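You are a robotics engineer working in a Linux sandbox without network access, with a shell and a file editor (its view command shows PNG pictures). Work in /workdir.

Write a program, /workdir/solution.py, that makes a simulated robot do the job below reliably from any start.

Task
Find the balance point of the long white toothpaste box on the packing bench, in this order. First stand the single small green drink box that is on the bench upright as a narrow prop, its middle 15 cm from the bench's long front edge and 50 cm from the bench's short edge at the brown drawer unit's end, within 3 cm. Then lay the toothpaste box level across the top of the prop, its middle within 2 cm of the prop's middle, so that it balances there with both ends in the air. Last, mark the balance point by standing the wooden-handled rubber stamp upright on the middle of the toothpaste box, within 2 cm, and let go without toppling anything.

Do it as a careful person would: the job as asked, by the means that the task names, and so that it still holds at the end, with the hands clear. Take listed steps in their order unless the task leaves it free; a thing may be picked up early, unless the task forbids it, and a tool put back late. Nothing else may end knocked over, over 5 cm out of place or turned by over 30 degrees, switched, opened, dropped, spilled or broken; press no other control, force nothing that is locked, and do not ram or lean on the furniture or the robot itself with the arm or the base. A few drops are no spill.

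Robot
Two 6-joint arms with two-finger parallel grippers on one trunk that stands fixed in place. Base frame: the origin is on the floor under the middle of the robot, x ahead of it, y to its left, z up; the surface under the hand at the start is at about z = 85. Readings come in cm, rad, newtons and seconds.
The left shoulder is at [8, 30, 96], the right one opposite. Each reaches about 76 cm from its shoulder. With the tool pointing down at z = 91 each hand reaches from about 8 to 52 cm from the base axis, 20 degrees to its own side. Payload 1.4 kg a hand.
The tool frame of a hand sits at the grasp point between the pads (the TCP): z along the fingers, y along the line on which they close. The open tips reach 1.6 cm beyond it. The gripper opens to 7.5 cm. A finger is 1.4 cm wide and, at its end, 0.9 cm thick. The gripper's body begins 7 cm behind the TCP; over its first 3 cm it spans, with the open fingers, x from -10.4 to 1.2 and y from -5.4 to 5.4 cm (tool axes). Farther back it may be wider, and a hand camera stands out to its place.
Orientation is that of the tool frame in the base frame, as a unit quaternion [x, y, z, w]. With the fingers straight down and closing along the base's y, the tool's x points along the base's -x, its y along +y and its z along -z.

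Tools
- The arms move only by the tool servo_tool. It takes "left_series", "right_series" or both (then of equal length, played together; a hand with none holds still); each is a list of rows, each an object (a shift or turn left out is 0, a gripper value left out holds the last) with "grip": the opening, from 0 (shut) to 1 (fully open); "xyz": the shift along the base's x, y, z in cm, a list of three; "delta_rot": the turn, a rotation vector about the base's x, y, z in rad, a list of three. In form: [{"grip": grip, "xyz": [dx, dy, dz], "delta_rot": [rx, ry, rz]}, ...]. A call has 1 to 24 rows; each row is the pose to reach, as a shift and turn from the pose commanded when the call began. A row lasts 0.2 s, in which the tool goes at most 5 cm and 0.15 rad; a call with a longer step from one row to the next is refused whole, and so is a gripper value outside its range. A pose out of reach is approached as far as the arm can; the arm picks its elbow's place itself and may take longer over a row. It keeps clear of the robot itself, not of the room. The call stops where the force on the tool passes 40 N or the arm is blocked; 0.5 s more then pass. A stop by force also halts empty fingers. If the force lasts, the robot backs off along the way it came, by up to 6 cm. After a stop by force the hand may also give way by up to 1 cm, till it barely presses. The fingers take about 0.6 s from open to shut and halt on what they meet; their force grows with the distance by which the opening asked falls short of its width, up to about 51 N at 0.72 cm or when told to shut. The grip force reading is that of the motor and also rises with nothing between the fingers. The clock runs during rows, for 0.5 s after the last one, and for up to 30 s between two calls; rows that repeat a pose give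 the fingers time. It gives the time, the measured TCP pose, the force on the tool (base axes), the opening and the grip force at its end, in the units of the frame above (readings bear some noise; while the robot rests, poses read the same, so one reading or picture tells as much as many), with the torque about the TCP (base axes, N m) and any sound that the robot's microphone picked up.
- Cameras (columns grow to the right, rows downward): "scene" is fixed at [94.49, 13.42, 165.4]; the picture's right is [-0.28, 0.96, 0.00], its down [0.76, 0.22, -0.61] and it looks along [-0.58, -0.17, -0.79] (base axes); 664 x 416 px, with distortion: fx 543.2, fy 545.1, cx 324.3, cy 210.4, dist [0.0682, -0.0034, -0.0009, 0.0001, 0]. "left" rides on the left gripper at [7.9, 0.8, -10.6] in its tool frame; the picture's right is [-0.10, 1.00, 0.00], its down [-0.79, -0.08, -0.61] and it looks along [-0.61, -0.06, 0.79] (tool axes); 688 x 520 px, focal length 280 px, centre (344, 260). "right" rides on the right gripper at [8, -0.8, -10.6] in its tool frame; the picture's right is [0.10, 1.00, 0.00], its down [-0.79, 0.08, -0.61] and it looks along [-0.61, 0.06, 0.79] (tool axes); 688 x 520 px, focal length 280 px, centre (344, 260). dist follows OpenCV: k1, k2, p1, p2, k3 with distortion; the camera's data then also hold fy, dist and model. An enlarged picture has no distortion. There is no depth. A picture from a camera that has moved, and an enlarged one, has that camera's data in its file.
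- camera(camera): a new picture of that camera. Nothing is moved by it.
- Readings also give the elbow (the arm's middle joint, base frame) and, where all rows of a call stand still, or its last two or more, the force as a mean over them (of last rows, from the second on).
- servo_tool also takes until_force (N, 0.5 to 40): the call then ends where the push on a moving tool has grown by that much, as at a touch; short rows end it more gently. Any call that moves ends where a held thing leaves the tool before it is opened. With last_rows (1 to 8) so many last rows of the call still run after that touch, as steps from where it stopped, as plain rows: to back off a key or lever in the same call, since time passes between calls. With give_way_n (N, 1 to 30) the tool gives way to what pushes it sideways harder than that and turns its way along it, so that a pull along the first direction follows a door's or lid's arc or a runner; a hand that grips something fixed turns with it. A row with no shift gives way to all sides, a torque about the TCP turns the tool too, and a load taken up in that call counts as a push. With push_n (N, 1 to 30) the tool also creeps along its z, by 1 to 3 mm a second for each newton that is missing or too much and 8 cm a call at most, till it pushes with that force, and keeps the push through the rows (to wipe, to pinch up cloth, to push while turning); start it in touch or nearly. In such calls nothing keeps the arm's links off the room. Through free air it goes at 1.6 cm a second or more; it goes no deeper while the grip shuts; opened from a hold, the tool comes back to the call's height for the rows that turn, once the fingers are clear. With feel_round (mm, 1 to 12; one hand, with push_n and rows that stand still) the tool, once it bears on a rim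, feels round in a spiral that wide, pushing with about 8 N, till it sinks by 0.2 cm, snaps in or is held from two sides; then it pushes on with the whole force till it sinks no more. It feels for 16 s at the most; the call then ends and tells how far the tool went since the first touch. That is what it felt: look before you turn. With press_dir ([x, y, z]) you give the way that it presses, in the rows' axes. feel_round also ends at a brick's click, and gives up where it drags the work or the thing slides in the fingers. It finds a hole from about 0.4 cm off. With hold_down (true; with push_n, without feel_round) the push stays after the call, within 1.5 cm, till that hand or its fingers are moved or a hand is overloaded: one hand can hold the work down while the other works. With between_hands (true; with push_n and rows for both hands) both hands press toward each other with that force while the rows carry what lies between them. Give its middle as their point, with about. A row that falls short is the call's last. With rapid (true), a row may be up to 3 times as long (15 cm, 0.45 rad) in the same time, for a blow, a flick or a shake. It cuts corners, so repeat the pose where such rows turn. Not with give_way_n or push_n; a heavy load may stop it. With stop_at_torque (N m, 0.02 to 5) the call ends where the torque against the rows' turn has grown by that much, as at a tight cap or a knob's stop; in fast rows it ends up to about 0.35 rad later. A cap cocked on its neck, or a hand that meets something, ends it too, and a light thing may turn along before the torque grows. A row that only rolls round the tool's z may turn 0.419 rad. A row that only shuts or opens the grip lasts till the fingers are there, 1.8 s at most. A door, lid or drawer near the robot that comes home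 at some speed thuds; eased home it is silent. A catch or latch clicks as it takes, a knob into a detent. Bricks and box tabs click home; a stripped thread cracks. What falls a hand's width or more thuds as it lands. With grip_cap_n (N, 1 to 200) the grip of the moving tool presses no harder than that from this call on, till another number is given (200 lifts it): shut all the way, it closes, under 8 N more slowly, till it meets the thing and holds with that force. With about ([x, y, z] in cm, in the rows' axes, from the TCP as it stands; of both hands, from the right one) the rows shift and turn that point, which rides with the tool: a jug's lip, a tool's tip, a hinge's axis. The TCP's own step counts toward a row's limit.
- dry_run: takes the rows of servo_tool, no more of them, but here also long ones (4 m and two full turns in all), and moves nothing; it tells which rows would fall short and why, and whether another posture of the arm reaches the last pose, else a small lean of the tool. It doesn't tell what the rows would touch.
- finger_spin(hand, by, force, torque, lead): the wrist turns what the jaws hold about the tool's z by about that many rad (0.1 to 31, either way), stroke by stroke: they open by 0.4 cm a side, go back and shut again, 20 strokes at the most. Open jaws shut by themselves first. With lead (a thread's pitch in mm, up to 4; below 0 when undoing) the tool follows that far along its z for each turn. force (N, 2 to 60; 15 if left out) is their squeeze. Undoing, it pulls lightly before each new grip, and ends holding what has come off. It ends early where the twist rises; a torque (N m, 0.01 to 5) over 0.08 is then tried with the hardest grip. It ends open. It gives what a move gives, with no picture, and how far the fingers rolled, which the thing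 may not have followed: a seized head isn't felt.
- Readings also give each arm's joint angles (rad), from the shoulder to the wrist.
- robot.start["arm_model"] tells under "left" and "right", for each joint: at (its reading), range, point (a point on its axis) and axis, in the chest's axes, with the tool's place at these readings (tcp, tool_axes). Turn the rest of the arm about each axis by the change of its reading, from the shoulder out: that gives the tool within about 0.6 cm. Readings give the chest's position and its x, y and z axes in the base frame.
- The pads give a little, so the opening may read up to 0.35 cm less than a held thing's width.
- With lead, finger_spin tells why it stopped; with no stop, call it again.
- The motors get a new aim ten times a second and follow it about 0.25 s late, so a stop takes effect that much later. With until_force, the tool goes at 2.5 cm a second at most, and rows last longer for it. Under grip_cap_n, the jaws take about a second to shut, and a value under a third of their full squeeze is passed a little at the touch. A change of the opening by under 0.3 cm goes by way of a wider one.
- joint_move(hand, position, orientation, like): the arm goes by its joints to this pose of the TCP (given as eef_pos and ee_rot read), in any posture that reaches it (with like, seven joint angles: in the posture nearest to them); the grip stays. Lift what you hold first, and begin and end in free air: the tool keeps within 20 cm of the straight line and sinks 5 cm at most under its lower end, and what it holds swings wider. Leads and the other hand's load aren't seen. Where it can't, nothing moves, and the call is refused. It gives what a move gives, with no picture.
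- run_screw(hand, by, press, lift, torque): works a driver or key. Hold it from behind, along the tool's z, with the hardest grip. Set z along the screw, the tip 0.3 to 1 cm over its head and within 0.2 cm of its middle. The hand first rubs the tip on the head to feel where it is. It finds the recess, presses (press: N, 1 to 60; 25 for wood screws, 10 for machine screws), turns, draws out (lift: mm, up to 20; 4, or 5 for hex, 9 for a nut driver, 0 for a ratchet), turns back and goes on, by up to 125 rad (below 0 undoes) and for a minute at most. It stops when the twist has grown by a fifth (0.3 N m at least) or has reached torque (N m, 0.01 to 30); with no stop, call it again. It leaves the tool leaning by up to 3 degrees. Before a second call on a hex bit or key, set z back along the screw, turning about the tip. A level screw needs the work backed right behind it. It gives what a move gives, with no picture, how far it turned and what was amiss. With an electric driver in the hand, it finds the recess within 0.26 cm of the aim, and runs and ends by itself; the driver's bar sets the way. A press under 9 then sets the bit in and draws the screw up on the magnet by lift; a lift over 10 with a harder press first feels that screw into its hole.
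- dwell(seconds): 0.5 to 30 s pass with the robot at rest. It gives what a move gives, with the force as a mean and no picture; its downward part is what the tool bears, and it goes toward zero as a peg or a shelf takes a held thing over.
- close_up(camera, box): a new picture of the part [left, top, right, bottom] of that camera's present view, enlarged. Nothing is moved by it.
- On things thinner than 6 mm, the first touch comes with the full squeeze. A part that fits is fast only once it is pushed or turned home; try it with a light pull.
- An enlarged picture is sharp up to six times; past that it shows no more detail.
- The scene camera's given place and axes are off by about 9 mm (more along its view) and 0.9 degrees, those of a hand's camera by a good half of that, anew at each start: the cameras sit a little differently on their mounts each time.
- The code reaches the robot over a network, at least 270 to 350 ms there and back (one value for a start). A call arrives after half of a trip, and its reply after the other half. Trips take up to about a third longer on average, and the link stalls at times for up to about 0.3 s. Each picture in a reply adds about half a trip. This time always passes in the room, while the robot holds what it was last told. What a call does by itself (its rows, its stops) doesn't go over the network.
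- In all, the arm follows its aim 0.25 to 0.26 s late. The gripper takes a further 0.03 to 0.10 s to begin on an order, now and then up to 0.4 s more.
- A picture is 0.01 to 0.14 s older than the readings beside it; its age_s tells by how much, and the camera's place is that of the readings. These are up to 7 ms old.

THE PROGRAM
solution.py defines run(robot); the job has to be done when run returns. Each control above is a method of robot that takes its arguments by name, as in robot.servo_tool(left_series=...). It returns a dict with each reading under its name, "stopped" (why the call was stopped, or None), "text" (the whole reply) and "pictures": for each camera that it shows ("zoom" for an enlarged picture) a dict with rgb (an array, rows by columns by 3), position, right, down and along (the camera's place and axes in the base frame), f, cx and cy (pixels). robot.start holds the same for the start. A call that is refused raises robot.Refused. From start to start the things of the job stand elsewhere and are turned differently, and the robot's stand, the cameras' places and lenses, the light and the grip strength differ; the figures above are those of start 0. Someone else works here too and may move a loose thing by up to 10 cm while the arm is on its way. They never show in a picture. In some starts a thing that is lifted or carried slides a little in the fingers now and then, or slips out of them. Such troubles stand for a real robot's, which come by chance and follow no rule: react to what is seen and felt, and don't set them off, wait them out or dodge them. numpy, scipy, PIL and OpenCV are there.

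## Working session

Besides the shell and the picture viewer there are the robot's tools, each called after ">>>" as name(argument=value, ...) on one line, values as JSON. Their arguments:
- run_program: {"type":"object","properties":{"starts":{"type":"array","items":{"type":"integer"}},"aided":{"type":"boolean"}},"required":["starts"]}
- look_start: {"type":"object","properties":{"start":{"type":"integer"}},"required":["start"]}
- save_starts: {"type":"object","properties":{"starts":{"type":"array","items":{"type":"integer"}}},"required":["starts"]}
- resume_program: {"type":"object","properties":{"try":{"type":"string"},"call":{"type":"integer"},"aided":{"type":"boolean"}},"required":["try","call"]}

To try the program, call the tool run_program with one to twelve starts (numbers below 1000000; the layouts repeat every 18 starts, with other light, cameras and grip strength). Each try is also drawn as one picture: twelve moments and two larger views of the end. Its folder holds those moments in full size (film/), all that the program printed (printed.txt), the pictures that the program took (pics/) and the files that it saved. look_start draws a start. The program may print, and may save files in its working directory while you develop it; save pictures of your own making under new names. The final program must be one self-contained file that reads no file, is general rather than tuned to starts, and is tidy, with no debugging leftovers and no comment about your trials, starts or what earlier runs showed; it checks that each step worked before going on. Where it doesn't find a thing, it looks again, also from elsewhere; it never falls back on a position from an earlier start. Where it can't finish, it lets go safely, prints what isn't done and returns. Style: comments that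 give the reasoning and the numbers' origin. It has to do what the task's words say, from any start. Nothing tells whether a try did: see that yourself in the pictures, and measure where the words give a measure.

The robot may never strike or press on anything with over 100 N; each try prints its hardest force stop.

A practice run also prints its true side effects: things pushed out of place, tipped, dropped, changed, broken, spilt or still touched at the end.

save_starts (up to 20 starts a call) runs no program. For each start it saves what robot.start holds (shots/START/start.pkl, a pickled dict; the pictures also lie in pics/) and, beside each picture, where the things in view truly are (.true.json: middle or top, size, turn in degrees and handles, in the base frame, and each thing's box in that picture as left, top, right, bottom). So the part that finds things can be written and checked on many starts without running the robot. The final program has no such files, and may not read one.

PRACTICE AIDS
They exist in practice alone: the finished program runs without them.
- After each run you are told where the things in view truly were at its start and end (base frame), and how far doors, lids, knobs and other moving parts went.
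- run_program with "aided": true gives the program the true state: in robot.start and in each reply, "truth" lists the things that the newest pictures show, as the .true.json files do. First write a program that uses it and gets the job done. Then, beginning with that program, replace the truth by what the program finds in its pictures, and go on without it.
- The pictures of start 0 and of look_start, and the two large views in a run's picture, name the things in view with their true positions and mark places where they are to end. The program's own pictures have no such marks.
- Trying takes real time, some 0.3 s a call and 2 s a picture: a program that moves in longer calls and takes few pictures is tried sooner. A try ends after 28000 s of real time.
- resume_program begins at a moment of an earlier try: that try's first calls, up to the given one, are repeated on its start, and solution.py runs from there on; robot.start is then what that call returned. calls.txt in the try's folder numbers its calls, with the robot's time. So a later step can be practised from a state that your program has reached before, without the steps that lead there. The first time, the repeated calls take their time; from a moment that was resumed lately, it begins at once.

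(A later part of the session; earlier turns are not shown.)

```bash
cd /workdir && cat src/c_vision.py
```

```text
# ---------------------------------------------------------------------------- fitting to pictures

def read(image, pixels):
    return cv2.remap(image, np.atleast_2d(pixels[..., 0]).astype(np.float32),
                     np.atleast_2d(pixels[..., 1]).astype(np.float32), cv2.INTER_LINEAR,
                     borderMode=cv2.BORDER_REPLICATE).reshape(pixels.shape[:-1] + image.shape[2:])


def given_pose(picture):
    axes = np.c_[picture["right"], picture["down"], picture["along"]]
    return pose(rotation(rotvec(axes)), picture["position"])


class Lens:
    """A pinhole camera; `camera` is the estimate of its pose."""

    def __init__(self, camera, f, centre):
        self.camera, self.f, self.centre = camera, f, centre

    def pixels(self, points):
        """Pixel places of points that are given in the camera's frame."""
        return self.f * points[..., :2] / np.maximum(points[..., 2:], 0.1) + self.centre - 0.5

    def rays(self, pixels):
        return np.concatenate([(pixels + 0.5 - self.centre) / self.f, np.ones(pixels.shape[:-1] + (1,))], -1)

    def normals(self, points, along):
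        tangent = unit(self.pixels(points + 0.02 * along) - self.pixels(points))
        return tangent[..., ::-1] * [-1, 1]


class View(Lens):
    """One picture, free of distortion. `robot` are the robot's solids that may hide things in it."""
    COARSE = 4      # pixels to a cell of the depth map of what hides things

    def __init__(self, picture, camera, robot):
        super().__init__(camera, picture["f"], np.array([picture["cx"], picture["cy"]], float))
        self.rgb = picture["rgb"]
        if picture.get("dist") is not None:
            ideal = np.array([[self.f, 0, self.centre[0]], [0, self.f, self.centre[1]], [0, 0, 1]])
            real = ideal.copy()
            real[1, 1] = picture.get("fy", self.f)
            self.rgb = cv2.undistort(self.rgb, real, np.array(picture["dist"], float), None, ideal)
        self.robot, self.size = robot, np.array(self.rgb.shape[1::-1])
        log = np.log(cv2.GaussianBlur(self.rgb.astype(np.float32), (0, 0), 0.9) + 6)
        self.colour = np.dstack([log.mean(2), log[..., 0] - log[..., 1], log[..., 2] - log[..., 1]])
        # Shadows change brightness alone, so a change of chroma counts for more as an edge.
        self.contrast = self.colour * np.float32([1, 2.5, 2.5])
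        self.grey, self.cache = np.zeros(3, np.float32), {}

    def cover(self, solids):
        """A coarse map of the depth at which the robot or these solids end the view, with a margin round them."""
        cells = (np.dstack(np.meshgrid(*[np.arange(-(-n // self.COARSE)) for n in self.size])) + 0.5) * self.COARSE
        rays, depth = self.rays(cells - 0.5), np.full(cells.shape[:2], 1e6, np.float32)
        to_camera = inverse(self.camera.pose())
        for solid in self.robot + solids:
            solid = solid.at(to_camera)
            if solid.corners[:, 2].max() > 0:
                corners = np.clip(self.pixels(solid.corners), 0, self.size) / self.COARSE
                (left, top), (right, bottom) = corners.min(0).astype(int), np.ceil(corners.max(0)).astype(int)
                part = np.s_[top:bottom, left:right]
                depth[part] = np.minimum(depth[part], solid.entry(np.zeros(3), rays[part]))
        return cv2.erode(depth, np.ones((3, 3)))

    def sees(self, points, cover):
        """Which points (camera's frame) lie within the picture and in front of the cover."""
        pixels = self.pixels(points)
        within = (pixels > 3).all(-1) & (pixels < self.size - 4).all(-1) & (points[..., 2] > 1.5)
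        cells = (pixels * within[..., None] / self.COARSE).astype(int)
        return within & (points[..., 2] < cover[cells[..., 1], cells[..., 0]] + 0.4)

    def likeness(self, kind, reach=0):
        """For each pixel, how surely the kind's colour lies within `reach` pixels of it."""
        if (kind, reach) not in self.cache:
            image = kind.likeness(self.colour - self.grey).astype(np.float32)
            self.cache[kind, reach] = cv2.dilate(image, np.ones((2 * reach + 1,) * 2))
        return self.cache[kind, reach]

    def edges(self, shrink):
        """For 12 directions of the normal, how surely such an edge lies within two pixels in the shrunk picture."""
        if shrink not in self.cache:
            small = cv2.resize(self.contrast, None, fx=1 / shrink, fy=1 / shrink, interpolation=cv2.INTER_AREA)
            dx, dy = (cv2.Sobel(small, cv2.CV_32F, *order) / 8 for order in ((1, 0), (0, 1)))
            xx, xy, yy = (dx * dx).sum(2), (dx * dy).sum(2), (dy * dy).sum(2)
            maps = []
            for angle in np.arange(12) * np.pi / 12:
                c, s = np.cos(angle), np.sin(angle)
                across = np.sqrt(abs(c * c * xx + 2 * c * s * xy + s * s * yy))
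                strength = np.maximum(across - 2 * np.sqrt(abs(xx + yy - across ** 2)), 0).astype(np.float32)
                maps.append(cv2.GaussianBlur(cv2.dilate(strength / (strength + 0.03), np.ones((3, 3))), (0, 0), 1))
            self.cache[shrink] = np.array(maps)
        return self.cache[shrink]


def marks_in(view, kind, T):
    """The marks of a thing at pose T, in the camera's frame; and that pose in the camera's frame."""
    relative = inverse(view.camera.pose()) @ T
    marks, turn = kind.marks(inverse(relative)[:3, 3]), relative[:3, :3].T
    return Marks(apply(relative, marks.points), marks.along @ turn, marks.outward @ turn,
                 apply(relative, marks.inside), apply(relative, marks.outside)), relative


def colour_match(view, kind, cover, inside, outside, doubt=0):
    """Mean likeness inside less that outside. `doubt` more points count as misses, to the harm of hidden poses."""
    depth = np.median(inside[..., 2])
    reach = int(np.clip(kind.colour_reach * view.f / max(depth, 1), 0, 12) + 0.5)
    means = []
    for points, image in ((inside, view.likeness(kind, reach)), (outside, view.likeness(kind))):
        seen = view.sees(points, cover)
        values = read(image, view.pixels(points)) if points.size else seen
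        means.append((values * seen).sum(-1) / (seen.sum(-1) + doubt + 1e-6))
    return means[0] - means[1]


def rate(view, kind, marks, cover, moved, shrink):
    """Rough scores of many poses at once; `moved` takes n points to their (poses x n) places."""
    points, maps = moved(marks.points), view.edges(shrink)
    normals = view.normals(marks.points, marks.along)
    direction = np.round(np.arctan2(normals[:, 1], normals[:, 0]) / np.pi * 12).astype(int) % 12
    seen = view.sees(points, cover)
    cells = ((view.pixels(points) + 0.5) * seen[..., None] / shrink).astype(int)
    cells = np.minimum(cells, np.array(maps.shape[:0:-1]) - 1)
    edge = (maps[direction, cells[..., 1], cells[..., 0]] * seen).sum(1) / (seen.sum(1) + 0.25 * seen.shape[1] + 1)
    if not len(marks.inside):
        return edge
    return edge + colour_match(view, kind, cover, moved(marks.inside), moved(marks.outside), 0.25 * len(marks.inside))


class Sighting:
    """A kind's outline at a node's pose, matched to the nearest edges within `window` cm in one view."""

    def __init__(self, view, kind, node, cover, window):
        self.lens, self.kind, self.node = Lens(view.camera, view.f, view.centre), kind, node
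        marks, relative = marks_in(view, kind, node.pose())
        seen = view.sees(marks.points, cover)
        self.share, self.score = seen.mean() if len(seen) else 0.0, 0.0
        self.usable = seen.sum() >= 12
        if not self.usable:
            return
        points, outward = marks.points[seen], marks.outward[seen]
        pixels, normals = view.pixels(points), view.normals(points, marks.along[seen])
        per_cm = view.f / points[:, 2]
        # Across each edge point, the step in colour over 1.4 mm (three pixels at least), averaged along the edge.
        offsets = np.outer(window * per_cm + 1.5, np.linspace(-1, 1, 33))
        places = pixels[:, None] + offsets[..., None] * normals[:, None]
        half = (np.maximum(1.5, 0.07 * per_cm)[:, None] * normals)[:, None]
        beside = [places + k * half[..., ::-1] * [-1, 1] for k in (-1.5, 0, 1.5)]
        step = np.mean([read(view.contrast, p + half) - read(view.contrast, p - half) for p in beside], axis=0)
        step = np.linalg.norm(step, axis=2)
        peak = np.zeros(step.shape, bool)
        peak[:, 1:-1] = (step[:, 1:-1] >= step[:, 2:]) & (step[:, 1:-1] >= step[:, :-2])
        strength = peak * step / (step + 0.07)      # a step of 7 % is about the faintest that stands out of the grain
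        # Where the thing's colour should end, an edge counts fully only if it does; that passes over shadows and print.
        side = np.sign(np.sum((view.pixels(points + 0.02 * outward) - pixels) * normals, 1))[:, None]
        fall = side * (read(view.likeness(kind), places - 1.3 * half) - read(view.likeness(kind), places + 1.3 * half))
        strength *= np.where(side == 0, 1, 0.5 + 0.5 * np.clip(2.5 * fall, -0.5, 1))
        strength *= np.exp(-np.linspace(-1, 1, 33) ** 2)
        best = np.arange(len(points)), strength.argmax(1)
        self.points, self.found, self.normals = apply(inverse(relative), points), places[best], normals
        # An edge is good to 0.7 pixels and 0.6 mm, a rounded fold or bulging end to 1.5 mm. Neighbouring points
        # err alike, so all together count as about 16 independent ones.
        self.noise = np.hypot(0.7, np.where(outward.any(1), 0.06, 0.15) * per_cm)
        self.weight = strength[best] ** 2 * min(1, 16 / len(points)) / self.noise ** 2
        self.edge = strength[best].mean()
        self.colour = colour_match(view, kind, cover, marks.inside, marks.outside) if len(marks.inside) else self.edge
        self.score = np.sqrt(self.edge * max(self.colour, 0))

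    @property
    def good(self):
        return self.score > self.kind.pass_mark and self.share > 0.3

    @property
    def merit(self):
        return self.score * self.share ** 0.25

    def equations(self, camera, T, leniency):
        """Normal equations for a small motion (shift, turn about the origin) from pose T; outliers count less."""
        world = apply(T, self.points)
        points = apply(inverse(camera), world)
        miss = np.sum((self.found - self.lens.pixels(points)) * self.normals, 1)
        gradient = np.c_[self.normals, -np.sum(self.normals * points[:, :2], 1) / points[:, 2]]
        gradient = gradient * self.lens.f / points[:, 2:] @ camera[:3, :3].T
        jacobian = np.hstack([gradient, np.cross(world, gradient)])
        weighted = jacobian.T * self.weight / (1 + (miss / (leniency * self.noise)) ** 2)
        return weighted @ jacobian, weighted @ miss


class Adjustment:
    """One Gauss-Newton step on the unknowns behind some sightings; with `fixed_cameras`, only on the things'."""

    def __init__(self, sightings, leniency, fixed_cameras=False):
        poses = {node: node.pose() for node in {node for s in sightings for node in (s.node, s.lens.camera)}}
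        motions = {node: node.motions() for node in poses}
        relatives = [{} for _ in sightings]     # the motion of each thing relative to the camera that saw it
        for s, relative in zip(sightings, relatives):
            for u, M in motions[s.node] + ([] if fixed_cameras else [(u, -M) for u, M in motions[s.lens.camera]]):
                relative[u] = relative.get(u, 0) + M
        self.unknowns = list(dict.fromkeys(u for relative in relatives for u in relative))
        first = {u: 6 * k for k, u in enumerate(self.unknowns)}
        sigma, self.start = (np.concatenate(v) for v in zip(*[(u.sigma, u.x) for u in self.unknowns]))
        self.H, b, self.parts = np.diag(sigma ** -2), -self.start / sigma ** 2, []
        for s, relative in zip(sightings, relatives):
            columns, M = np.concatenate([first[u] + np.arange(6) for u in relative]), np.hstack(list(relative.values()))
            H6, b6 = s.equations(poses[s.lens.camera], poses[s.node], leniency)
            self.H[np.ix_(columns, columns)] += M.T @ H6 @ M
            b[columns] += M.T @ b6
            self.parts.append((columns, M, H6, b6))
        self.step = np.linalg.solve(self.H, b)

    def take(self, share=1.0):
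        for u, x in zip(self.unknowns, (self.start + share * self.step).reshape(-1, 6)):
            u.x = x

    def surprises(self, count):
        """For each of the last sightings, its chi-square against what all the others say; about 6 if it is sound."""
        covariance, result = np.linalg.inv(self.H), []
        for columns, M, H6, b6 in self.parts[-count:]:
            left = b6 - H6 @ M @ self.step[columns]
            scatter = H6 - H6 @ M @ covariance[np.ix_(columns, columns)] @ M.T @ H6
            result.append(left @ np.linalg.lstsq(scatter, left, rcond=1e-11)[0])
        return result


def refine(view, kind, T, sigma, cover):
    """Pull an outline from pose T onto the picture's edges, in ever narrower windows."""
    node = Node(T, sigma)
    for window in (0.7, 0.55, 0.4, 0.3, 0.2):
        sighting = Sighting(view, kind, node, cover, window)
        if not sighting.usable:
            return sighting
        for leniency in (12 * window, 6 * window):
            Adjustment([sighting], leniency, fixed_cameras=True).take()
    return Sighting(view, kind, node, cover, 0.15)


def search(view, kind, poses, shifts, sigma, cover, tries=3):
    """Rate each of the poses at each of the shifts, refine the best few, and give the best sighting."""
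    in_camera = shifts @ view.camera.pose()[:3, :3]
    depth = max((inverse(view.camera.pose()) @ poses[0])[2, 3], 8)
    shrink = max(1.0, round(0.17 * view.f / depth * 2) / 2)     # about 1.7 mm a pixel, to suit shifts 4 to 5 mm apart
    rated = []
    for T in poses:
        scores = rate(view, kind, marks_in(view, kind, T)[0], cover, lambda p: p + in_camera[:, None], shrink)
        rated.append((scores.max(), nudge(T, shifts[scores.argmax()])))
    rated.sort(key=lambda pair: -pair[0])
    return max((refine(view, kind, T, sigma, cover) for _, T in rated[:tries]), key=lambda s: s.merit)


def emblem_shows(kind, T, views, covers):
    """How much more chroma of the emblem's hue its places have than the plain ones across their faces' middles."""
    place, hue = kind.emblem
    patch, contrasts = grid(span(0.25, 0.25), [0], span(0.25, 0.25)) + place, []
    for (view, cover), side in itertools.product(zip(views, covers), (-1, 1)):
        relative = inverse(view.camera.pose()) @ T
        points = apply(relative, np.array([patch * [side, side, 1], patch * [-side, side, -1]]))
        if -side * relative[:3, 1] @ unit(relative[:3, 3]) > 0.35 and view.sees(points, cover).all():
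            printed, plain = read(view.colour, view.pixels(points)).mean(1)
            contrasts.append((printed - plain) @ [0, np.cos(hue * DEG), np.sin(hue * DEG)])
    return np.mean(contrasts) if contrasts else 0.0
```

```bash
cd /workdir && cat src/d_arm.py src/e_world.py
```

```text
# ------------------------------------------------------------------------------------- the arms

class Arm:
    """Kinematics, shape and state of one arm. Joint vectors are as the motors read them."""
    # N cm per rad, fitted to how far the joints give under a held load.
    STIFFNESS = np.array([8000, 8000, 8000, 1000, 1000, 1000])
    FINGER = [(0.7, 0, 1.6), (0.7, 0.3, 1.6), (0.2, 0, 1.6), (-1, 0, 0.9), (-1, 0.3, 0.9), (1, 2.05, -5.3),
              (-6.5, 0, -7), (-6.5, 2, -7), (1.2, 0, -7), (1.2, 2, -7)]     # round OpenFingers.TRACE, up to the body
    LINK = 9.0      # the links and wrist motors are no thicker than this

    def __init__(self, start, hand):
        model, chest = start["arm_model"][hand], np.array(start["chest position"])
        self.hand, self.side = hand, 1 if hand == "left" else -1
        self.real = [k for k, axis in enumerate(model["axis"]) if np.any(axis)]    # one entry is a placeholder
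        self.zero, self.limits = np.array(model["at"])[self.real], np.array(model["range"])[self.real]
        self.points, self.axes = np.array(model["point"])[self.real] + chest, unit(np.array(model["axis"])[self.real])
        self.tool = pose(rotation(rotvec(np.array(model["tool_axes"]).T)), model["tcp"] + chest)
        # The readings are off by 2 to 6 degrees in all, most of it in the wrist.
        self.offsets = Unknown(np.array([0.8, 1.8, 1.8, 2.5, 2, 2.5]) * DEG)
        self.shot, self.held = None, None   # the latest Shot; the held Thing
        self.grasp, self.seat = None, None  # its pose in the tool as last measured, and as expected (see Hold)
        self.borne = 0.0                    # the weight that the command allows for
        self.read(start)
        self.given_mount = inverse(self.chain(self.joints)[0]) @ given_pose(start["pictures"][hand])
        self.mount = self.given_mount
        self.fingers = [Solid(np.array(self.FINGER) * [1, side, 1]) for side in (-1, 1)]
        # The gripper's body as described, its motor, and the camera with its stalk as the pictures show them.
        self.parts = [Solid.box((11.6, 11.6, 3.5), (-4.6, 0, -8.75)), Solid.box((7, 7, 10), (-4.4, 0, -15.5)),
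                      Solid.box((11.4, 3, 4.4), (4.7, self.mount[1, 3], -11.9))]
        self.finger_skins = [finger.skin() for finger in self.fingers]
        self.part_skin = np.vstack([part.skin(2.0) for part in self.parts])

    def read(self, reply):
        self.joints = np.array(reply[self.hand + "_joint angles"])[self.real]
        self.opening = reply[self.hand + "_gripper_width"]

    def chain(self, angles):
        """The tool's pose, and a point on and the direction of each joint's axis."""
        R, t, points, axes = np.eye(3), np.zeros(3), [], []
        for point, axis, angle in zip(self.points, self.axes, angles - self.zero):
            points.append(R @ point + t)
            axes.append(R @ axis)
            R = R @ rotation(axis * angle)
            t = points[-1] - R @ point
        return pose(R, t) @ self.tool, np.array(points), np.array(axes)

    def pose(self, joints=None):
        """Where the tool truly is at these joint readings (or the present ones), as well as is known."""
        T = self.chain((self.joints if joints is None else joints) + self.offsets.x)[0]
        return nudge(T, self.shot.x[:3], self.shot.x[3:]) if self.shot else T

    def solve(self, T, seed=None, margin=0.12):
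        """Joint readings that bring the tool to T, `margin` within their ranges; None if there are none."""
        if self.shot:
            T = nudge(T, -self.shot.x[:3], -self.shot.x[3:])
        low, high = self.limits[:, 0] + margin, self.limits[:, 1] - margin
        low[2] += 3 * margin    # a nearly straight elbow cannot lift, and a command past the reach is cut short
        joints = (self.zero if seed is None else seed).copy()
        for _ in range(25):
            now, points, axes = self.chain(joints + self.offsets.x)
            error = np.r_[(T[:3, 3] - now[:3, 3]) / 20, rotvec(T[:3, :3] @ now[:3, :3].T)]
            if np.linalg.norm(error) < 5e-4:
                return joints
            J = np.vstack([np.cross(axes, now[:3, 3] - points).T / 20, axes.T])
            change = np.linalg.solve(J.T @ J + 1e-3 * np.eye(6), J.T @ error)
            before, joints = joints, np.clip(joints + change * min(1, 0.6 / abs(change).max()), low, high)
            if abs(joints - before).max() < 0.02 * np.linalg.norm(error):   # stuck at a limit
                break
        return None

    def droop(self, joints, weight):
        """What to add to a command so that the soft joints carry this weight (N) at the fingers."""
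        T, points, axes = self.chain(joints)
        return weight * np.cross(axes, T[:3, 3] - points)[:, 2] / self.STIFFNESS

    def strain(self, joints):
        """A cost that grows as the joints near their limits, where no room is left for corrections."""
        room = np.minimum(joints - self.limits[:, 0], self.limits[:, 1] - joints) - [0, 0, 0.4, 0, 0, 0]
        return 4 * np.sum(np.maximum(0, 0.7 - room) ** 2) + 0.1 * np.sum((joints - self.limits.mean(1))[3:] ** 2)

    def solids(self, for_own_camera=False):
        T, points = self.pose(), self.chain(self.joints + self.offsets.x)[1]
        fingers = [f.at(pose(place=side * self.opening / 2 * Y)) for f, side in zip(self.fingers, (-1, 1))]
        if for_own_camera:
            return [solid.at(T) for solid in fingers + self.parts[:2]]
        links = [Solid.bar(a, b, self.LINK) for a, b in zip(points[1:], points[2:])]
        return [solid.at(T) for solid in fingers + self.parts] + links

    def skin(self, joints, opening):
        """The tool's pose, and points on the fingers, on the rest of the hand and along the links' middles."""
        T, points = self.pose(joints), self.chain(joints + self.offsets.x)[1]
        fingers = np.vstack([skin + side * opening / 2 * Y for skin, side in zip(self.finger_skins, (-1, 1))])
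        links = np.vstack([np.linspace(a, b, 6) for a, b in zip(points[2:], points[3:])])
        return T, apply(T, fingers), apply(T, self.part_skin), links


class Shot(Unknown):
    """The pose of a hand's camera at one stop of the arm. Its own unknown is what the joint offsets leave over."""

    def __init__(self, arm):
        # Measured against fitted camera poses: about 2 mm and 0.3 degrees, and twice that under a load.
        super().__init__(np.array(spread(0.2, 0.2, 0.3, 0.3)) * (2 if arm.held else 1))
        self.arm, self.joints, self.mount = arm, arm.joints.copy(), arm.mount

    def tool(self):
        return nudge(self.arm.chain(self.joints + self.arm.offsets.x)[0], self.x[:3], self.x[3:])

    def pose(self):
        return self.tool() @ self.mount

    def motions(self):
        T, points, axes = self.arm.chain(self.joints + self.arm.offsets.x)
        return [(self, twists_about(T[:3, 3])), (self.arm.offsets, np.vstack([np.cross(points, axes).T, axes.T]))]


def squared(seen, square):
    """The pads centre a thing and hold it square; it can only slide between them and turn about their line."""
    turn = rotvec(seen[:3, :3] @ square[:3, :3].T)
    return pose(rotation(turn * Y) @ square[:3, :3], seen[:3, 3] * [1, 0, 1])


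class Hold(Unknown):
    """The pose of a held thing at one Shot: about where it was seated when taken, or was last seen to slide to."""

    def __init__(self, shot):
        # Along the pads it may creep by some millimetres; across them there is only their give.
        super().__init__([0.8, 0.12, 0.8, 1.3 * DEG, shot.arm.held.kind.swivel, 1.3 * DEG])
        self.shot, self.guess = shot, shot.arm.seat

    def grasp(self):
        return nudge(self.guess, self.x[:3], self.x[3:])

    def pose(self):
        return self.shot.tool() @ self.grasp()

    def motions(self):
        in_base_axes = np.kron(np.eye(2), self.shot.tool()[:3, :3])
        return [(self, twists_about(self.pose()[:3, 3]) @ in_base_axes)] + self.shot.motions()


# --------------------------------------------------------------------------------- what is where

class Thing:
    """A loose thing. Its node is None while its place is unknown, and is renewed whenever it may have moved."""

    def __init__(self, kind):
        self.kind, self.node, self.support = kind, None, None      # the support is another Thing, or None for the bench

    def pose(self):
        return self.node.pose()

    def solids(self):
        return [solid.at(self.pose()) for solid in self.kind.solids]

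    def corners(self):
        return np.vstack([solid.corners for solid in self.solids()])

    def top(self):
        return self.pose()[2, 3] + self.kind.drop(-self.pose())

    def floor(self):
        return self.support.top() if self.support else BENCH_Z

    def put(self, T):
        """Start a new estimate near pose T, at rest on its support. On another thing it shares that thing's errors."""
        sigma = spread(3, 0.15, 1.5, 20) if self.support else spread(3, 0.04, 0.3, 20)
        self.node = Node(settled(self.kind, T, self.floor()), sigma)


def settled(kind, T, floor):
    """The pose nearest to T in which the kind rests on a level surface at height `floor`."""
    ups = [(turn @ alike)[2] * sign for turn in kind.rests() for alike in [np.eye(3)] + kind.lookalikes()
           for sign in ([1, 1, 1], [-1, -1, 1])]
    up = T[:3, :3] @ max(ups, key=lambda up: up @ T[2, :3])
    level = nudge(T, turn=unit(np.cross(up, Z)) * np.arccos(min(1, up[2])))
    level[2, 3] = floor + kind.drop(level)
    return level


class World:
    """Takes the pictures and keeps the estimate of the bench, the things, the scene camera and the arms."""
    # How far one view's fit may leave the pose tried: enough for the camera's remaining error.
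    SLACK = spread(1.5, 0.4, 1.5, 15)

    def __init__(self, robot):
        self.robot, start = robot, robot.start
        self.arms = {hand: Arm(start, hand) for hand in HANDS}
        # The scene camera is stated to be off by about 9 mm and 0.9 degrees.
        self.scene = Node(given_pose(start["pictures"]["scene"]), spread(0.8, 0.8, 0.7, 0.7))
        self.lenses = start["pictures"]
        self.drink, self.paste, self.stamp = Thing(DRINK), Thing(PASTE), Thing(STAMP)
        self.stack, self.goods = [self.drink, self.paste, self.stamp], []
        self.front, self.end, self.end_guesses = None, None, []     # the bench's edges
        self.sightings, self.greys = [], {}

    # ---- pictures

    def resting(self):
        held = [arm.held for arm in self.arms.values()]
        return [thing for thing in self.stack + self.goods if thing.node and thing not in held]

    def solids(self, but=()):
        """The resting and held things."""
        solids = [solid for thing in self.resting() if thing not in but for solid in thing.solids()]
        return solids + [solid.at(arm.pose() @ arm.grasp) for arm in self.arms.values()
                         if arm.held and arm.held not in but for solid in arm.held.kind.solids]

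    def camera(self, name):
        if name == "scene":
            return self.scene
        arm = self.arms[name]
        if arm.shot is None or abs(arm.shot.joints - arm.joints).max() > 0.003:
            arm.shot = Shot(arm)
        return arm.shot

    def view_of(self, name, picture):
        view = View(picture, self.camera(name), [s for a in self.arms.values() for s in a.solids(a.hand == name)])
        # Grey is the bench's median colour; where little of the bench shows, that camera's last grey is kept.
        bench = apply(inverse(view.camera.pose()), grid(np.arange(38, 60), np.arange(-35, 42), [BENCH_Z]))
        bench = bench[view.sees(bench, view.cover(self.solids()))]
        if len(bench) > 60:
            self.greys[name] = np.median(read(view.colour, view.pixels(bench)), 0)
        view.grey = self.greys.get(name, np.median(view.colour, (0, 1)))
        return view

    def look(self, name, points=None):
        """A new picture, enlarged round the points if they are small in it."""
        lens = self.lenses[name]
        size = np.array(lens["rgb"].shape[1::-1])
        if points is not None:
            points = apply(inverse(self.camera(name).pose()), points)
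            pixels = lens["f"] * points[:, :2] / np.maximum(points[:, 2:], 1) + [lens["cx"], lens["cy"]]
            pixels, margin = np.clip(pixels, 0, size), 4 * lens["f"] / max(points[:, 2].mean(), 1)
            # Finer than 0.5 mm a pixel is of no use: the edges themselves are rounder than that.
            share = max(((np.ptp(pixels, axis=0) + 2 * margin) / size).max(), margin / 80)
            if share < 0.75:
                low = np.clip((pixels.min(0) + pixels.max(0) - share * size) / 2, 0, (1 - share) * size)
                box = [int(v) for v in (*low, *(low + share * size))]
                return self.view_of(name, self.robot.close_up(camera=name, box=box)["pictures"]["zoom"])
        return self.view_of(name, self.robot.camera(camera=name)["pictures"][name])

    def add(self, sightings):
        """Take sightings, given with their nodes, into the estimate. Gives the nodes of those that fit in."""
        for sighting, node in sightings:
            sighting.node = node
        new = [sighting for sighting, _ in sightings]
        while new:
            trial = Adjustment(self.sightings + new, 100)
            trial.take()
            surprises = Adjustment(self.sightings + new, 100).surprises(len(new))
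            # An outline that sits on the wrong edges can score well, but would bend the whole estimate.
            # The limit is wide (a sound one makes about 6), as the shapes are only good to a millimetre.
            if max(surprises) < 45:
                self.sightings += new
                for leniency in (12, 4, 2):
                    Adjustment(self.sightings, leniency).take()
                break
            trial.take(0)
            del new[np.argmax(surprises)]
        return [sighting.node for sighting in new]

    # ---- the cameras

    def fit_mount(self, arm, picture):
        """Find how the camera sits on the hand from where it sees its own open fingers."""
        view = View(picture, Node(arm.given_mount, np.ones(6)), [])
        view.grey = np.percentile(view.colour[:view.size[1] * 2 // 3], 60, axis=(0, 1))
        # The mount is stated to be off by about 5 mm and 0.5 degrees.
        shifts = grid(*[span(1.6, 0.2)] * 3)
        sighting = search(view, FINGERS, [pose()], shifts, spread(0.5, 0.5, 0.4, 0.4), view.cover([]))
        if sighting.good:
            arm.mount, arm.shot = inverse(sighting.node.pose()) @ arm.given_mount, None
        return sighting.good

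    def calibrate(self, name):
        """Match a hand's view to the known things, though its camera may be turned by up to 9 degrees."""
        view, things = self.look(name), self.resting()
        turns = np.array([rotation(turn) for turn in grid(span(9, 0.75), span(9, 0.75), span(8, 2)) * DEG])
        cover, camera = view.cover([]), view.camera.pose()
        scores = sum(rate(view, thing.kind, marks_in(view, thing.kind, thing.pose())[0], cover,
                          lambda points: points @ turns, 3.0) for thing in things)
        seeming = camera @ pose(turns[np.argmax(scores)].T) @ inverse(camera)
        shifts = grid(span(2, 0.5), span(2, 0.5), span(3, 3)) @ camera[:3, :3].T
        found = []
        for thing in things:
            cover = view.cover([solid.at(seeming) for solid in self.solids(but=[thing])])
            sighting = search(view, thing.kind, [seeming @ thing.pose()], shifts, spread(1.5, 1.5, 2, 4), cover)
            if sighting.good:
                found.append((sighting, thing.node))
        if len(found) < 2 or len(self.add(found)) < 2:  # one thing alone may be a false match
            return False
        self.confirm(things, [self.look(name, np.vstack([thing.corners() for thing in things]))])
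        return True

    def confirm(self, things, views):
        """Those of the things that show where they are expected. Their sightings also pin down the cameras."""
        found = []
        for view, thing in itertools.product(views, things):
            cover = view.cover(self.solids(but=[thing]))
            sighting = refine(view, thing.kind, thing.pose(), spread(0.6, 0.6, 1, 3), cover)
            if sighting.good and sighting.share > 0.45 and np.linalg.norm(sighting.node.x[:3]) < 0.9:
                found.append((sighting, thing.node))
        nodes = self.add(found)
        return [thing for thing in things if thing.node in nodes]

    # ---- the bench

    def sweep(self, view, edge, lines):
        """Try rows of lines in the bench's plane, from its middle outward, for the first long step in colour."""
        relative = inverse(view.camera.pose()) @ np.array(lines)
        points = np.einsum("abij,nj->abni", relative[..., :3, :3], edge.marks(None).points) + relative[..., None, :3, 3]
        flat, along = points.reshape(-1, *points.shape[2:]), (relative[..., :3, :3] @ edge.along).reshape(-1, 1, 3)
        cover, pixels, normals = view.cover(self.solids()), view.pixels(flat), view.normals(flat, along)
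        # A step shows both near the line and farther from it; a joint between floor tiles or a soft shadow does not.
        near, far = [np.linalg.norm(read(view.contrast, pixels + side) - read(view.contrast, pixels - side), axis=-1)
                     for side in (1.5 * normals, 5 * normals)]
        step, seen = np.clip(2 * near - 0.5 * far, 0, far), view.sees(flat, cover)
        scores = ((seen * step / (step + 0.07)).sum(1) / (seen.sum(1) + 8)).reshape(points.shape[:2])
        best = scores.max(1)
        if best.max() < 0.3:
            return None
        first = np.argmax(best > max(0.3, 0.7 * best.max()))
        first += best[first:first + 6].argmax()
        sighting = refine(view, edge, lines[first][scores[first].argmax()], spread(1, 0.01, 0.01, 1), cover)
        return sighting if sighting.good else None

    def find_front(self, view):
        """The robot stands within reach of the front edge, and nearly square to it."""
        lines = [[pose(rotation(yaw * Z), (x, 0, BENCH_Z)) for yaw in span(6, 0.75) * DEG]
                 for x in np.arange(46, 20, -0.25)]
        sighting = self.sweep(view, FRONT_EDGE, lines)
        if sighting:
            self.front = Node(sighting.node.pose(), spread(5, 0.02, 0.02, 5))
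            self.add([(sighting, self.front)])

    def find_end(self, view):
        """The short edge is square to the front edge. A shadow's rim can pass for it, so two views have to agree."""
        lines = [[self.front.pose() @ pose(rotation(yaw * Z), (FROM_FRONT, y, 0)) for yaw in span(2, 1) * DEG]
                 for y in np.arange(35, 80, 0.2)]
        sighting = self.sweep(view, END_EDGE, lines)
        if sighting:
            agreeing = [s for s in self.end_guesses if abs(s.node.pose()[1, 3] - sighting.node.pose()[1, 3]) < 2]
            self.end_guesses.append(sighting)
            if agreeing:
                self.end = Node(sighting.node.pose(), spread(5, 0.02, 0.02, 2))
                self.add([(s, self.end) for s in agreeing + [sighting]])

    def prop_place(self):
        front = self.front.pose()
        return apply(front, (FROM_FRONT, (inverse(front) @ self.end.pose())[1, 3] - FROM_END, 0))

    # ---- the things

    def candidates(self, view, thing):
        """Sightings of a thing anywhere on the bench, with their merits: each patch of its colour is tried."""
        kind, camera, others = thing.kind, view.camera.pose(), self.solids(but=[thing])
        cover, length = view.cover(others), np.linalg.norm(kind.size)
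        per_cm = view.f / np.linalg.norm(camera[:3, 3] - [50, 0, BENCH_Z])
        alike = view.cover([solid for other in self.resting() if other.kind is kind for solid in other.solids()])
        unexplained = cv2.resize(alike, view.size.tolist(), interpolation=cv2.INTER_NEAREST) > 1e5
        patches = cv2.morphologyEx((unexplained & (view.likeness(kind) > 0.5)).astype(np.uint8), cv2.MORPH_CLOSE,
                                   np.ones((int((0.3 + 8 * kind.colour_reach) * per_cm) + 1,) * 2))
        _, _, stats, middles = cv2.connectedComponentsWithStats(patches)
        for (_, _, width, height, area), middle in zip(stats[1:], middles[1:]):
            ray = camera[:3, :3] @ view.rays(middle)
            for k, turns in enumerate(kind.outlines()[:1 if kind is PINK else None]):     # these are never handled
                depth = (BENCH_Z + kind.drop(turns[0]) - camera[2, 3]) / ray[2]
                place = camera[:3, 3] + depth * ray
                # Within the arms' reach, and at least 3 square cm of colour.
                if depth > 0 and 25 < place[0] < 78 and abs(place[1]) < 55 and area * (depth / view.f) ** 2 > 3:
                    # A patch shorter or longer than the thing leaves more doubt about where its middle is.
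                    reach = min(9, 2.5 + abs(np.hypot(width, height) * depth / view.f - length) / 2)
                    shifts = grid(span(reach, 0.5), span(reach, 0.5), [0])
                    shifts = shifts[distances(place + shifts, others).min(0) > 0.5]
                    if len(shifts):
                        sighting = search(view, kind, [pose(turn, place) for turn in turns], shifts, self.SLACK, cover)
                        yield sighting.merit * (0.8 if k else 1), sighting      # in doubt, it has not fallen
                        if sighting.merit > 0.8:
                            break

    def find(self, thing, views, cameras=(), doubt=0.0):
        """Search whole views for a thing on the bench, and make sure of it in enlarged views of these cameras."""
        thing.node, thing.support = None, None
        ranked = sorted((pair for view in views for pair in self.candidates(view, thing)), key=lambda pair: -pair[0])
        for _, rough in ranked[:4]:
            T = settled(thing.kind, rough.node.pose(), BENCH_Z)
            points = apply(T, thing.kind.skin)
            # Two things cannot be in one place, though one may lean on the other.
            if (rough.score > 0.3 and distances(points, self.solids()).min() > -1
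                    and self.relocate(thing, [self.look(name, points) for name in cameras] or views, T, doubt=doubt)):
                return True
        return False

    def find_on(self, thing, support, views):
        """Search the top of a support, where a thing may have stayed when it slipped."""
        kind, top = thing.kind, np.r_[support.pose()[:2, 3], support.top()]
        poses = [pose(turn, top + kind.drop(turn) * Z) for turns in kind.outlines() for turn in turns]
        T, found = self.agreed(kind, views, [view.cover(self.solids()) for view in views], poses,
                               grid(span(3, 0.5), span(3, 0.5), [0]), self.SLACK)
        thing.support = support
        return len(found) > 1 and self.relocate(thing, views, settled(kind, T, top[2]))

    def find_goods(self, view):
        """The pink boxes stand next to the things of the job: they are to be kept clear of, and are good landmarks."""
        while len(self.goods) < 4 and self.find(thing := Thing(PINK), [view]):
            self.goods.append(thing)

    def agreed(self, kind, views, covers, poses, shifts, slack, expected=None, doubt=0.0):
        """The pose that the views together bear out best, and their sightings of it.

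        Each view's own best is tried too, unless the expected pose is plainly right. The votes must outweigh `doubt`.
        """
        near = grid(*[span(0.8, 0.4)] * 3)      # the cameras may disagree by this much

        def borne_out(guess):
            found = [search(view, kind, [guess], near, slack, cover) for view, cover in zip(views, covers)]
            # A view that plainly shows nothing there outvotes one doubtful match, but not a clear one.
            vote = sum(max(-0.15, s.share * (s.score - kind.pass_mark)) for s in found)
            found = [s for s in found if vote > doubt and s.good and apart(s.node.pose(), guess)[0] < 1.8]
            # Half hidden, a thing may fit a turned outline nearly as well: a turn needs a better fit than a shift does.
            handicap = 0 if guess is expected or expected is None else min(0.2, 0.04 + apart(guess, expected)[1])
            return vote - handicap if found else -np.inf, found

        options = [(-np.inf, []) if expected is None else borne_out(expected)]
        if sum(s.merit for s in options[0][1]) < 0.78 * len(views):
            bests = [search(view, kind, poses, shifts, slack, cover) for view, cover in zip(views, covers)]
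            options += [borne_out(s.node.pose()) for s in bests if s.good]
        _, found = max(options, key=lambda option: option[0])
        return max(found, key=lambda s: s.merit).node.pose() if found else None, found

    def relocate(self, thing, views, T, reach=1.6, doubt=0.0):
        """Measure a resting thing anew within `reach` of pose T. Tells whether it is there."""
        kind, covers = thing.kind, [view.cover(self.solids(but=[thing])) for view in views]

        def near(T, doubt):
            yaws = kind.yaw_step * span(2 * reach, 1)
            poses = [nudge(T @ pose(twin), turn=yaw * Z) for twin in kind.twins for yaw in yaws]
            shifts = grid(span(reach, 0.4), span(reach, 0.4), [0])
            return self.agreed(kind, views, covers, poses, shifts, self.SLACK, T if thing.node else None, doubt)

        T, found = near(T, doubt)
        if found and kind.emblem:
            # An emblem makes 0.17 or more, depending on the camera; grain and shadows make less than 0.08.
            # Where none shows, a known thing is taken to lie as it did, and a newly found one as it should.
            options = [T] + [T @ pose(turn) for turn in kind.lookalikes()]
            best = np.argmax([emblem_shows(kind, option, views, covers)
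                              + 0.13 * (option is T if thing.node else option[2, 2] > 0.7) for option in options])
            if best:
                T, found = near(settled(kind, options[best], thing.floor()), 0.0)
        if found:
            before = thing.node
            thing.put(T)
            if self.add([(s, thing.node) for s in found]):
                return True
            thing.node = before
        return False

    def relocate_held(self, arm, views):
        """Measure how the held thing sits in the fingers. Tells whether it is seen there."""
        thing, shot = arm.held, self.camera(arm.hand)
        tool, covers = shot.tool(), [view.cover(self.solids(but=[thing])) for view in views]
        poses = [tool @ pose(rotation(angle * Y)) @ arm.grasp for angle in span(45, 3) * DEG]
        shifts = grid(span(3.6, 0.4), [0], span(3.6, 0.4)) @ tool[:3, :3].T
        T, found = self.agreed(thing.kind, views, covers, poses, shifts, spread(0.6, 0.6, 4, 5), tool @ arm.grasp)
        # The hand's own camera sees it too foreshortened to place it alone.
        if all(s.lens.camera is shot for s in found):
            return False
        # One view's fit may stray by itself. If all have shifted, or all have turned, it has slid in the fingers.
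        shifted, turned = np.min([apart(s.node.pose(), tool @ arm.seat) for s in found], axis=0) > (1.2, 10 * DEG)
        if shifted or turned:
            seen = squared(inverse(tool) @ T, arm.seat)
            arm.seat = pose((seen if turned else arm.seat)[:3, :3], seen[:3, 3])
        hold = Hold(shot)
        if not self.add([(s, hold) for s in found]):
            return False
        thing.node, arm.grasp = hold, hold.grasp()
        return True
```

```bash
cd /workdir && cat src/f_plan.py; cat dev/t_emb.py
```

```text
# -------------------------------------------------------------------------------------- planning

class Setback(Exception):
    """A step did not work; the job goes on from a new look."""


class Goal:
    """Where a thing is to rest: on a support's middle, or at a spot on the bench (a function, as estimates change)."""

    def __init__(self, support=None, spot=None, turns=None):
        self.support, self.spot, self.fixed_turns = support, spot, turns

    def point(self):
        return np.r_[self.support.pose()[:2, 3], self.support.top()] if self.support else self.spot()

    def pose(self, kind, turn, height=0.0):
        return pose(turn, self.point() + (kind.drop(turn) + height) * Z)

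    def turns(self, kind, T):
        """The turns in which a thing that now has pose T may rest here, each with a cost."""
        if self.fixed_turns:
            return [(0.0, turn) for turn in self.fixed_turns]
        level = settled(kind, T, 0)[:3, :3]
        # If it has fallen, the shortest turn stands it up. At a pinch the toothpaste box will balance on its side.
        ways = [(0, rotation(unit(np.cross(level[:, 2], Z)) * lean(level)) @ level)]
        ways += [(25, level)] * int(kind is PASTE and level[2, 2] < 0.9)
        turns = [(cost, rotation(yaw * Z) @ turn) for cost, turn in ways for yaw in np.arange(0, 360, 15) * DEG]
        # Lengthwise on its support a thing has the most to stand on.
        along = self.support.pose()[:3, 0] if self.support else np.zeros(3)
        return [(cost + 1 - (turn[:, 0] @ along) ** 2, turn) for cost, turn in turns]


Plan = namedtuple("Plan", "cost arm thing goal grasp width turn")    # grasp: the thing's pose in the tool


class Planner:
    """Chooses grips, placings and routes that the arms can reach with room to spare."""
    BACK, LIFT = 7.0, 3.5   # the hand comes in along its fingers from this far; things are lifted and lowered by this
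    FAR = 2.8               # the room kept on the way, where the hand trails its command by up to 1 cm
    # The plate that carries the arms, the mast and the shoulders, as the scene camera shows them.
    TRUNK = [Solid.box((28, 92, 10), (4, 0, 81)), Solid.box((10, 10, 80), (-2, 0, 125)),
             Solid.box((10, 10, 14), (7, 30, 93)), Solid.box((10, 10, 14), (7, -30, 93))]

    def __init__(self, world, near):
        self.world, self.near = world, near     # near: the room kept where the cameras guide the hand

    def obstacles(self, arm, but=()):
        front = self.world.front.pose() if self.world.front else pose(place=(20, 0, BENCH_Z))
        # The bench; its rear half is stocked with goods up to 12 cm tall, and a scale and a crate stand at its right.
        room = [Solid.box((80, 300, 10), (40, 0, -5)), Solid.box((40, 300, 12), (59, 0, 6)),
                Solid.box((40, 100, 6), (45, -80, 3))]
        other = [solid for a in self.world.arms.values() if a is not arm for solid in a.solids()]
        return [solid.at(front) for solid in room] + self.TRUNK + other + self.world.solids(but=[*but, arm.held])

    def gaps(self, arm, joints, obstacles, opening=OPEN, laden=False):
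        """The room between the arm and each obstacle. The fingers are seen by their camera and need 8 mm less."""
        T, fingers, hand, links = arm.skin(joints, opening)
        points = [fingers, hand, links] + ([apply(T @ arm.grasp, arm.held.kind.skin)] if laden else [])
        extra = np.concatenate([np.full(len(p), e) for p, e in zip(points, (0.8, 0, -arm.LINK / 2, 0))])
        return (distances(np.vstack(points), obstacles) + extra).min(1)

    def room_at(self, arm, tool):
        """The least room round the open hand and its arm with the tool at this pose; none if that is out of reach."""
        joints = arm.solve(tool, arm.joints)
        return -np.inf if joints is None else self.gaps(arm, joints, self.obstacles(arm)).min()

    def backed(self, tool):
        return tool @ pose(place=-self.BACK * Z)

    def stance_cost(self, arm, tool, obstacles):
        """The cost of taking or leaving a thing with the tool at this pose; infinite if that cannot be done."""
        joints, seed = [], None
        if tool[2, 3] - 15 * tool[2, 2] < BENCH_Z + 6:      # the gripper's motor would come down to the bench
            return np.inf
        for T in (tool, self.backed(tool), nudge(tool, self.LIFT * Z)):
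            seed = arm.solve(T, seed)
            if seed is None:
                return np.inf
            joints.append(seed)
        gaps = np.min([self.gaps(arm, q, obstacles) for q in joints + [(joints[0] + joints[1]) / 2]], axis=0)
        if gaps.min() < self.near:
            return np.inf
        return max(map(arm.strain, joints)) + 0.3 * np.sum(np.maximum(0, 3.5 - gaps) ** 2)

    def picks(self, thing, T, but=(), also=()):
        """The ways to take a thing that rests at pose T, as (cost, arm, grasp, width); `also` are further obstacles."""
        floor = T[2, 3] - thing.kind.drop(T)
        for arm in self.world.arms.values():
            obstacles = self.obstacles(arm, [*but, thing]) + [solid.at(T) for solid in thing.kind.solids] + list(also)
            across = 0.08 * max(0, -arm.side * T[1, 3])     # an arm that reaches across passes over the other things
            for (point, line, width, cost), side in itertools.product(thing.kind.grips(T[:3, :3]), (-1, 1)):
                point, line = apply(T, point), side * T[:3, :3] @ line
                point[2] = max(point[2], floor + 2.4)       # the tips reach 1.6 cm beyond the TCP
                heading = np.arctan2(line[1], line[0]) - np.pi / 2
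                for tilt in np.array([40, 50, 30, 35, 45, 55, 20, 10, 0, -10, -20, -30, -40, -50]) * DEG:
                    tool = tool_pose(point, heading, tilt)
                    total = cost + across + self.stance_cost(arm, tool, obstacles)
                    if total < np.inf:
                        yield total, arm, inverse(tool) @ T, width

    def best(self, thing, T, goal, picks, but=(), enough=0.0):
        """The cheapest plan that joins one of the picks to the goal (or the first that costs less than `enough`)."""
        kind, best, known = thing.kind, None, {}
        neighbours = self.world.solids(but=[*but, thing, goal.support])
        turns = [(cost, turn) for cost, turn in goal.turns(kind, T)
                 if distances(apply(goal.pose(kind, turn), kind.skin), neighbours).min() > self.near]
        obstacles = {arm: self.obstacles(arm, [*but, thing]) for arm in self.world.arms.values()}
        picks = sorted(picks, key=lambda pick: pick[0])
        for (pick_cost, arm, grasp, width), (turn_cost, turn) in itertools.product(picks, turns):
            if best and (best.cost < enough or pick_cost + turn_cost > best.cost):
                continue
            tool = goal.pose(kind, turn) @ inverse(grasp)
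            key = arm, *(tool[:3] * [20, 20, 20, 2]).round().ravel()
            if key not in known:
                known[key] = self.stance_cost(arm, tool, obstacles[arm])
            cost = pick_cost + turn_cost + known[key]
            if cost < (best.cost if best else np.inf):
                best = Plan(cost, arm, thing, goal, grasp, width, turn)
        return best

    def plan(self, thing, goal):
        """A plan that brings the thing to its goal; failing that, one that clears the way or sets it down handier."""
        world, T = self.world, thing.pose()
        stack = [other for other in world.resting() if other in world.stack]
        bare = [other for other in stack if not any(load.support is other for load in stack)]
        if thing not in bare:
            return self.plan_aside(next(other for other in bare if other.support))
        picks = list(self.picks(thing, T))
        plan = self.best(thing, T, goal, picks)
        if plan:    # a thing that is needed later must not be shut in by this one
            placed = [solid.at(goal.pose(thing.kind, plan.turn)) for solid in thing.kind.solids]
            for later in stack[stack.index(thing) + 1:]:
                if not any(self.picks(later, later.pose(), [thing], placed)):
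                    return self.plan_aside(later) or plan
            return plan
        in_the_way = (other for other in bare[::-1] if other not in (thing, goal.support)
                      and self.best(thing, T, goal, self.picks(thing, T, [other]), [other], np.inf))
        return (picks and self.plan_aside(thing, picks, onward=goal)
                or next(filter(None, (self.plan_aside(other, away_from=thing) for other in in_the_way)), None))

    def free_spots(self, thing, near, away_from=None):
        """Spots on the front of the bench, clear of the other things and of the prop's place; nearest first."""
        world, radius = self.world, np.linalg.norm(thing.kind.size[:2]) / 2
        spots = apply(world.front.pose(), grid(np.arange(10, 24, 4), np.arange(-30, 38, 4), [0]))
        room = distances(spots + Z, world.solids(but=[thing])).min(0) - radius
        for place in [world.prop_place()] + ([away_from.pose()[:3, 3]] if away_from else []):
            room = np.minimum(room, np.linalg.norm((spots - place)[:, :2], axis=1) - radius - 10)
        order = np.argsort(np.linalg.norm(spots - near, axis=1) - 3 * np.minimum(room, 8))
        return [spots[k] for k in order if room[k] > 2]

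    def plan_aside(self, thing, picks=None, onward=None, away_from=None, T=None):
        """A plan that sets the thing down on a free spot; with `onward`, so that it can go on to that goal."""
        T = thing.pose() if T is None else T
        picks = picks or list(self.picks(thing, T))
        level = settled(thing.kind, T, 0)[:3, :3]
        plain = [rotation(yaw * Z) @ level for yaw in np.arange(0, 360, 30) * DEG]
        for spot in self.free_spots(thing, T[:3, 3], away_from)[:24:4]:
            if not onward:      # the proper way up if that can be done, else as it lies
                plan = (self.best(thing, T, Goal(spot=spot.copy), picks)
                        or self.best(thing, T, Goal(spot=spot.copy, turns=plain), picks))
                if plan:
                    return plan
                continue
            plans = []
            for turn in plain:
                plan = self.best(thing, T, Goal(spot=spot.copy, turns=[turn]), picks)
                there = plan and plan.goal.pose(thing.kind, turn)
                second = plan and self.best(thing, there, onward, self.picks(thing, there), enough=4)
                if second:
                    plans.append(plan._replace(cost=plan.cost + second.cost))
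            if plans:
                return min(plans, key=lambda plan: plan.cost)
        return None

    def route(self, arm, goal):
        """Joint vectors that lead to the goal's in straight lines with room to spare, by up to two waypoints."""
        obstacles, ends = self.obstacles(arm), [arm.joints, goal]

        def room(joints):
            return self.gaps(arm, joints, obstacles, arm.opening, bool(arm.held)).min()

        def needed(joints):
            # The ends may be closer to things than the way between them; the room grows with the distance from them.
            return min(self.FAR, *(gap + 0.12 * apart(arm.pose(joints), T)[0] for T, gap in tight))

        first, last = (arm.pose(joints) for joints in ends)
        tight = [(T, room(joints) - 0.3) for T, joints in zip((first, last), ends)]
        stops, half_turn = list(ends), rotvec(last[:3, :3] @ first[:3, :3].T) / 2
        for share, turn, height, back in itertools.product((0, 0.5, 1), range(3), (7, 12, 18, 24, 31), (0, 10)):
            place = first[:3, 3] + share * (last[:3, 3] - first[:3, 3]) - back * X
            place[2] = BENCH_Z + height
            joints = arm.solve(pose(rotation(turn * half_turn) @ first[:3, :3], place), (ends[0] + ends[1]) / 2, 0.08)
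            if joints is not None and room(joints) > self.FAR:
                stops.append(joints)
        poses, known = [arm.pose(joints) for joints in stops], {}

        def length(a, b):
            return np.dot(apart(poses[a], poses[b]), (1, 12)) + 3

        def clear(a, b):
            if (a, b) not in known:
                line = np.linspace(stops[a], stops[b], int(length(a, b) / 2) + 2)[1:]
                middle_first = line[np.argsort(abs(np.linspace(-1, 1, len(line))))]
                known[a, b] = all(room(joints) > needed(joints) for joints in middle_first)
            return known[a, b]

        lengths = np.array([[length(a, b) for b in range(len(stops))] for a in range(len(stops))])
        ways = [(0, *between, 1) for n in range(3) for between in itertools.permutations(range(2, len(stops)), n)]
        for way in sorted(ways, key=lambda way: lengths[way[:-1], way[1:]].sum()):
            if all(known.get(leg, True) for leg in zip(way, way[1:])) and all(clear(*leg) for leg in zip(way, way[1:])):
                return [stops[k] for k in way[1:]]
        raise Setback(f"no clear way for the {arm.hand} arm")

from t_ds import *
def solid(kind, T, views, covers, k=5, rx=0.8, rz=0.5):
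    place, hue = kind.emblem
    xs, zs = span(rx, 0.1), span(rz, 0.1)
    patch, contrasts = grid(xs, [0], zs) + place, []
    for (view, cover), side in itertools.product(zip(views, covers), (-1, 1)):
        relative = inverse(view.camera.pose()) @ T
        points = apply(relative, np.array([patch * [side, side, 1], patch * [-side, side, -1]]))
        if (-side * unit(points) @ relative[:3, 1] > 0.35).all() and view.sees(points, cover).all():
            tint = (read(view.colour, view.pixels(points)) @ [0, np.cos(hue * DEG), np.sin(hue * DEG)]).reshape(2, len(xs), len(zs))
            printed, plain = np.lib.stride_tricks.sliding_window_view(tint, (k, k), (1, 2)).min((3, 4)).max((1, 2))
            contrasts.append(printed - plain)
    return np.mean(contrasts) if contrasts else 0.0
name=sys.argv[1]; kind={'toothpaste box':PASTE,'drink box':DRINK}[name]
F={'k4':lambda *a:solid(*a,k=4,rx=1.0,rz=0.5),'k3':lambda *a:solid(*a,k=3,rx=.9,rz=.4),'k3w':lambda *a:solid(*a,k=3,rx=1.0,rz=.5)}
PASTE.emblem=((-6.05,2.1,0.0),128)
R={k:[] for k in F}; rng=np.random.default_rng(0)
for f,r,T,vs in records(name, int(sys.argv[2])):
    if r['held']: continue
    views=[v[1] for v in vs]; covers=[v[2] for v in vs]
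    ss=[s for s in (search(v,kind,[T],NEAR,World.SLACK,c) for v,c in zip(views,covers)) if s.good]
    if not ss: continue
    B=max(ss,key=lambda s:s.merit).node.pose()
    if B[2,2]<0: B=B@pose(rotation(np.pi*Y))
    for T1 in (B, nudge(B,rng.normal(size=3)*[.3,.3,.15])):
        for k,fn in F.items(): R[k].append([fn(kind,T1@pose(t),views,covers) for t in [np.eye(3)]+kind.lookalikes()])
        if max(R["k4"][-1][1:])-R["k4"][-1][0]>0.08: print(f,r["n"],r["truth"].get("tilt"),r["truth"]["centre"],np.round(R["k4"][-1],2))
for k,v in R.items():
    a=np.array(v); m=a[:,1:].max(1)-a[:,0]; vis=a[:,0]!=0
    print('%-4s n%d seen %d'%(k,len(a),vis.sum()),'true',np.percentile(a[vis,0],[0,2,10,25,50,90]),'wrong-true',np.percentile(m,[50,75,90,98,100]),'max |other|',np.percentile(abs(a[:,1::2]).max(1),[90,98,100]) if a.shape[1]>2 else '')
```

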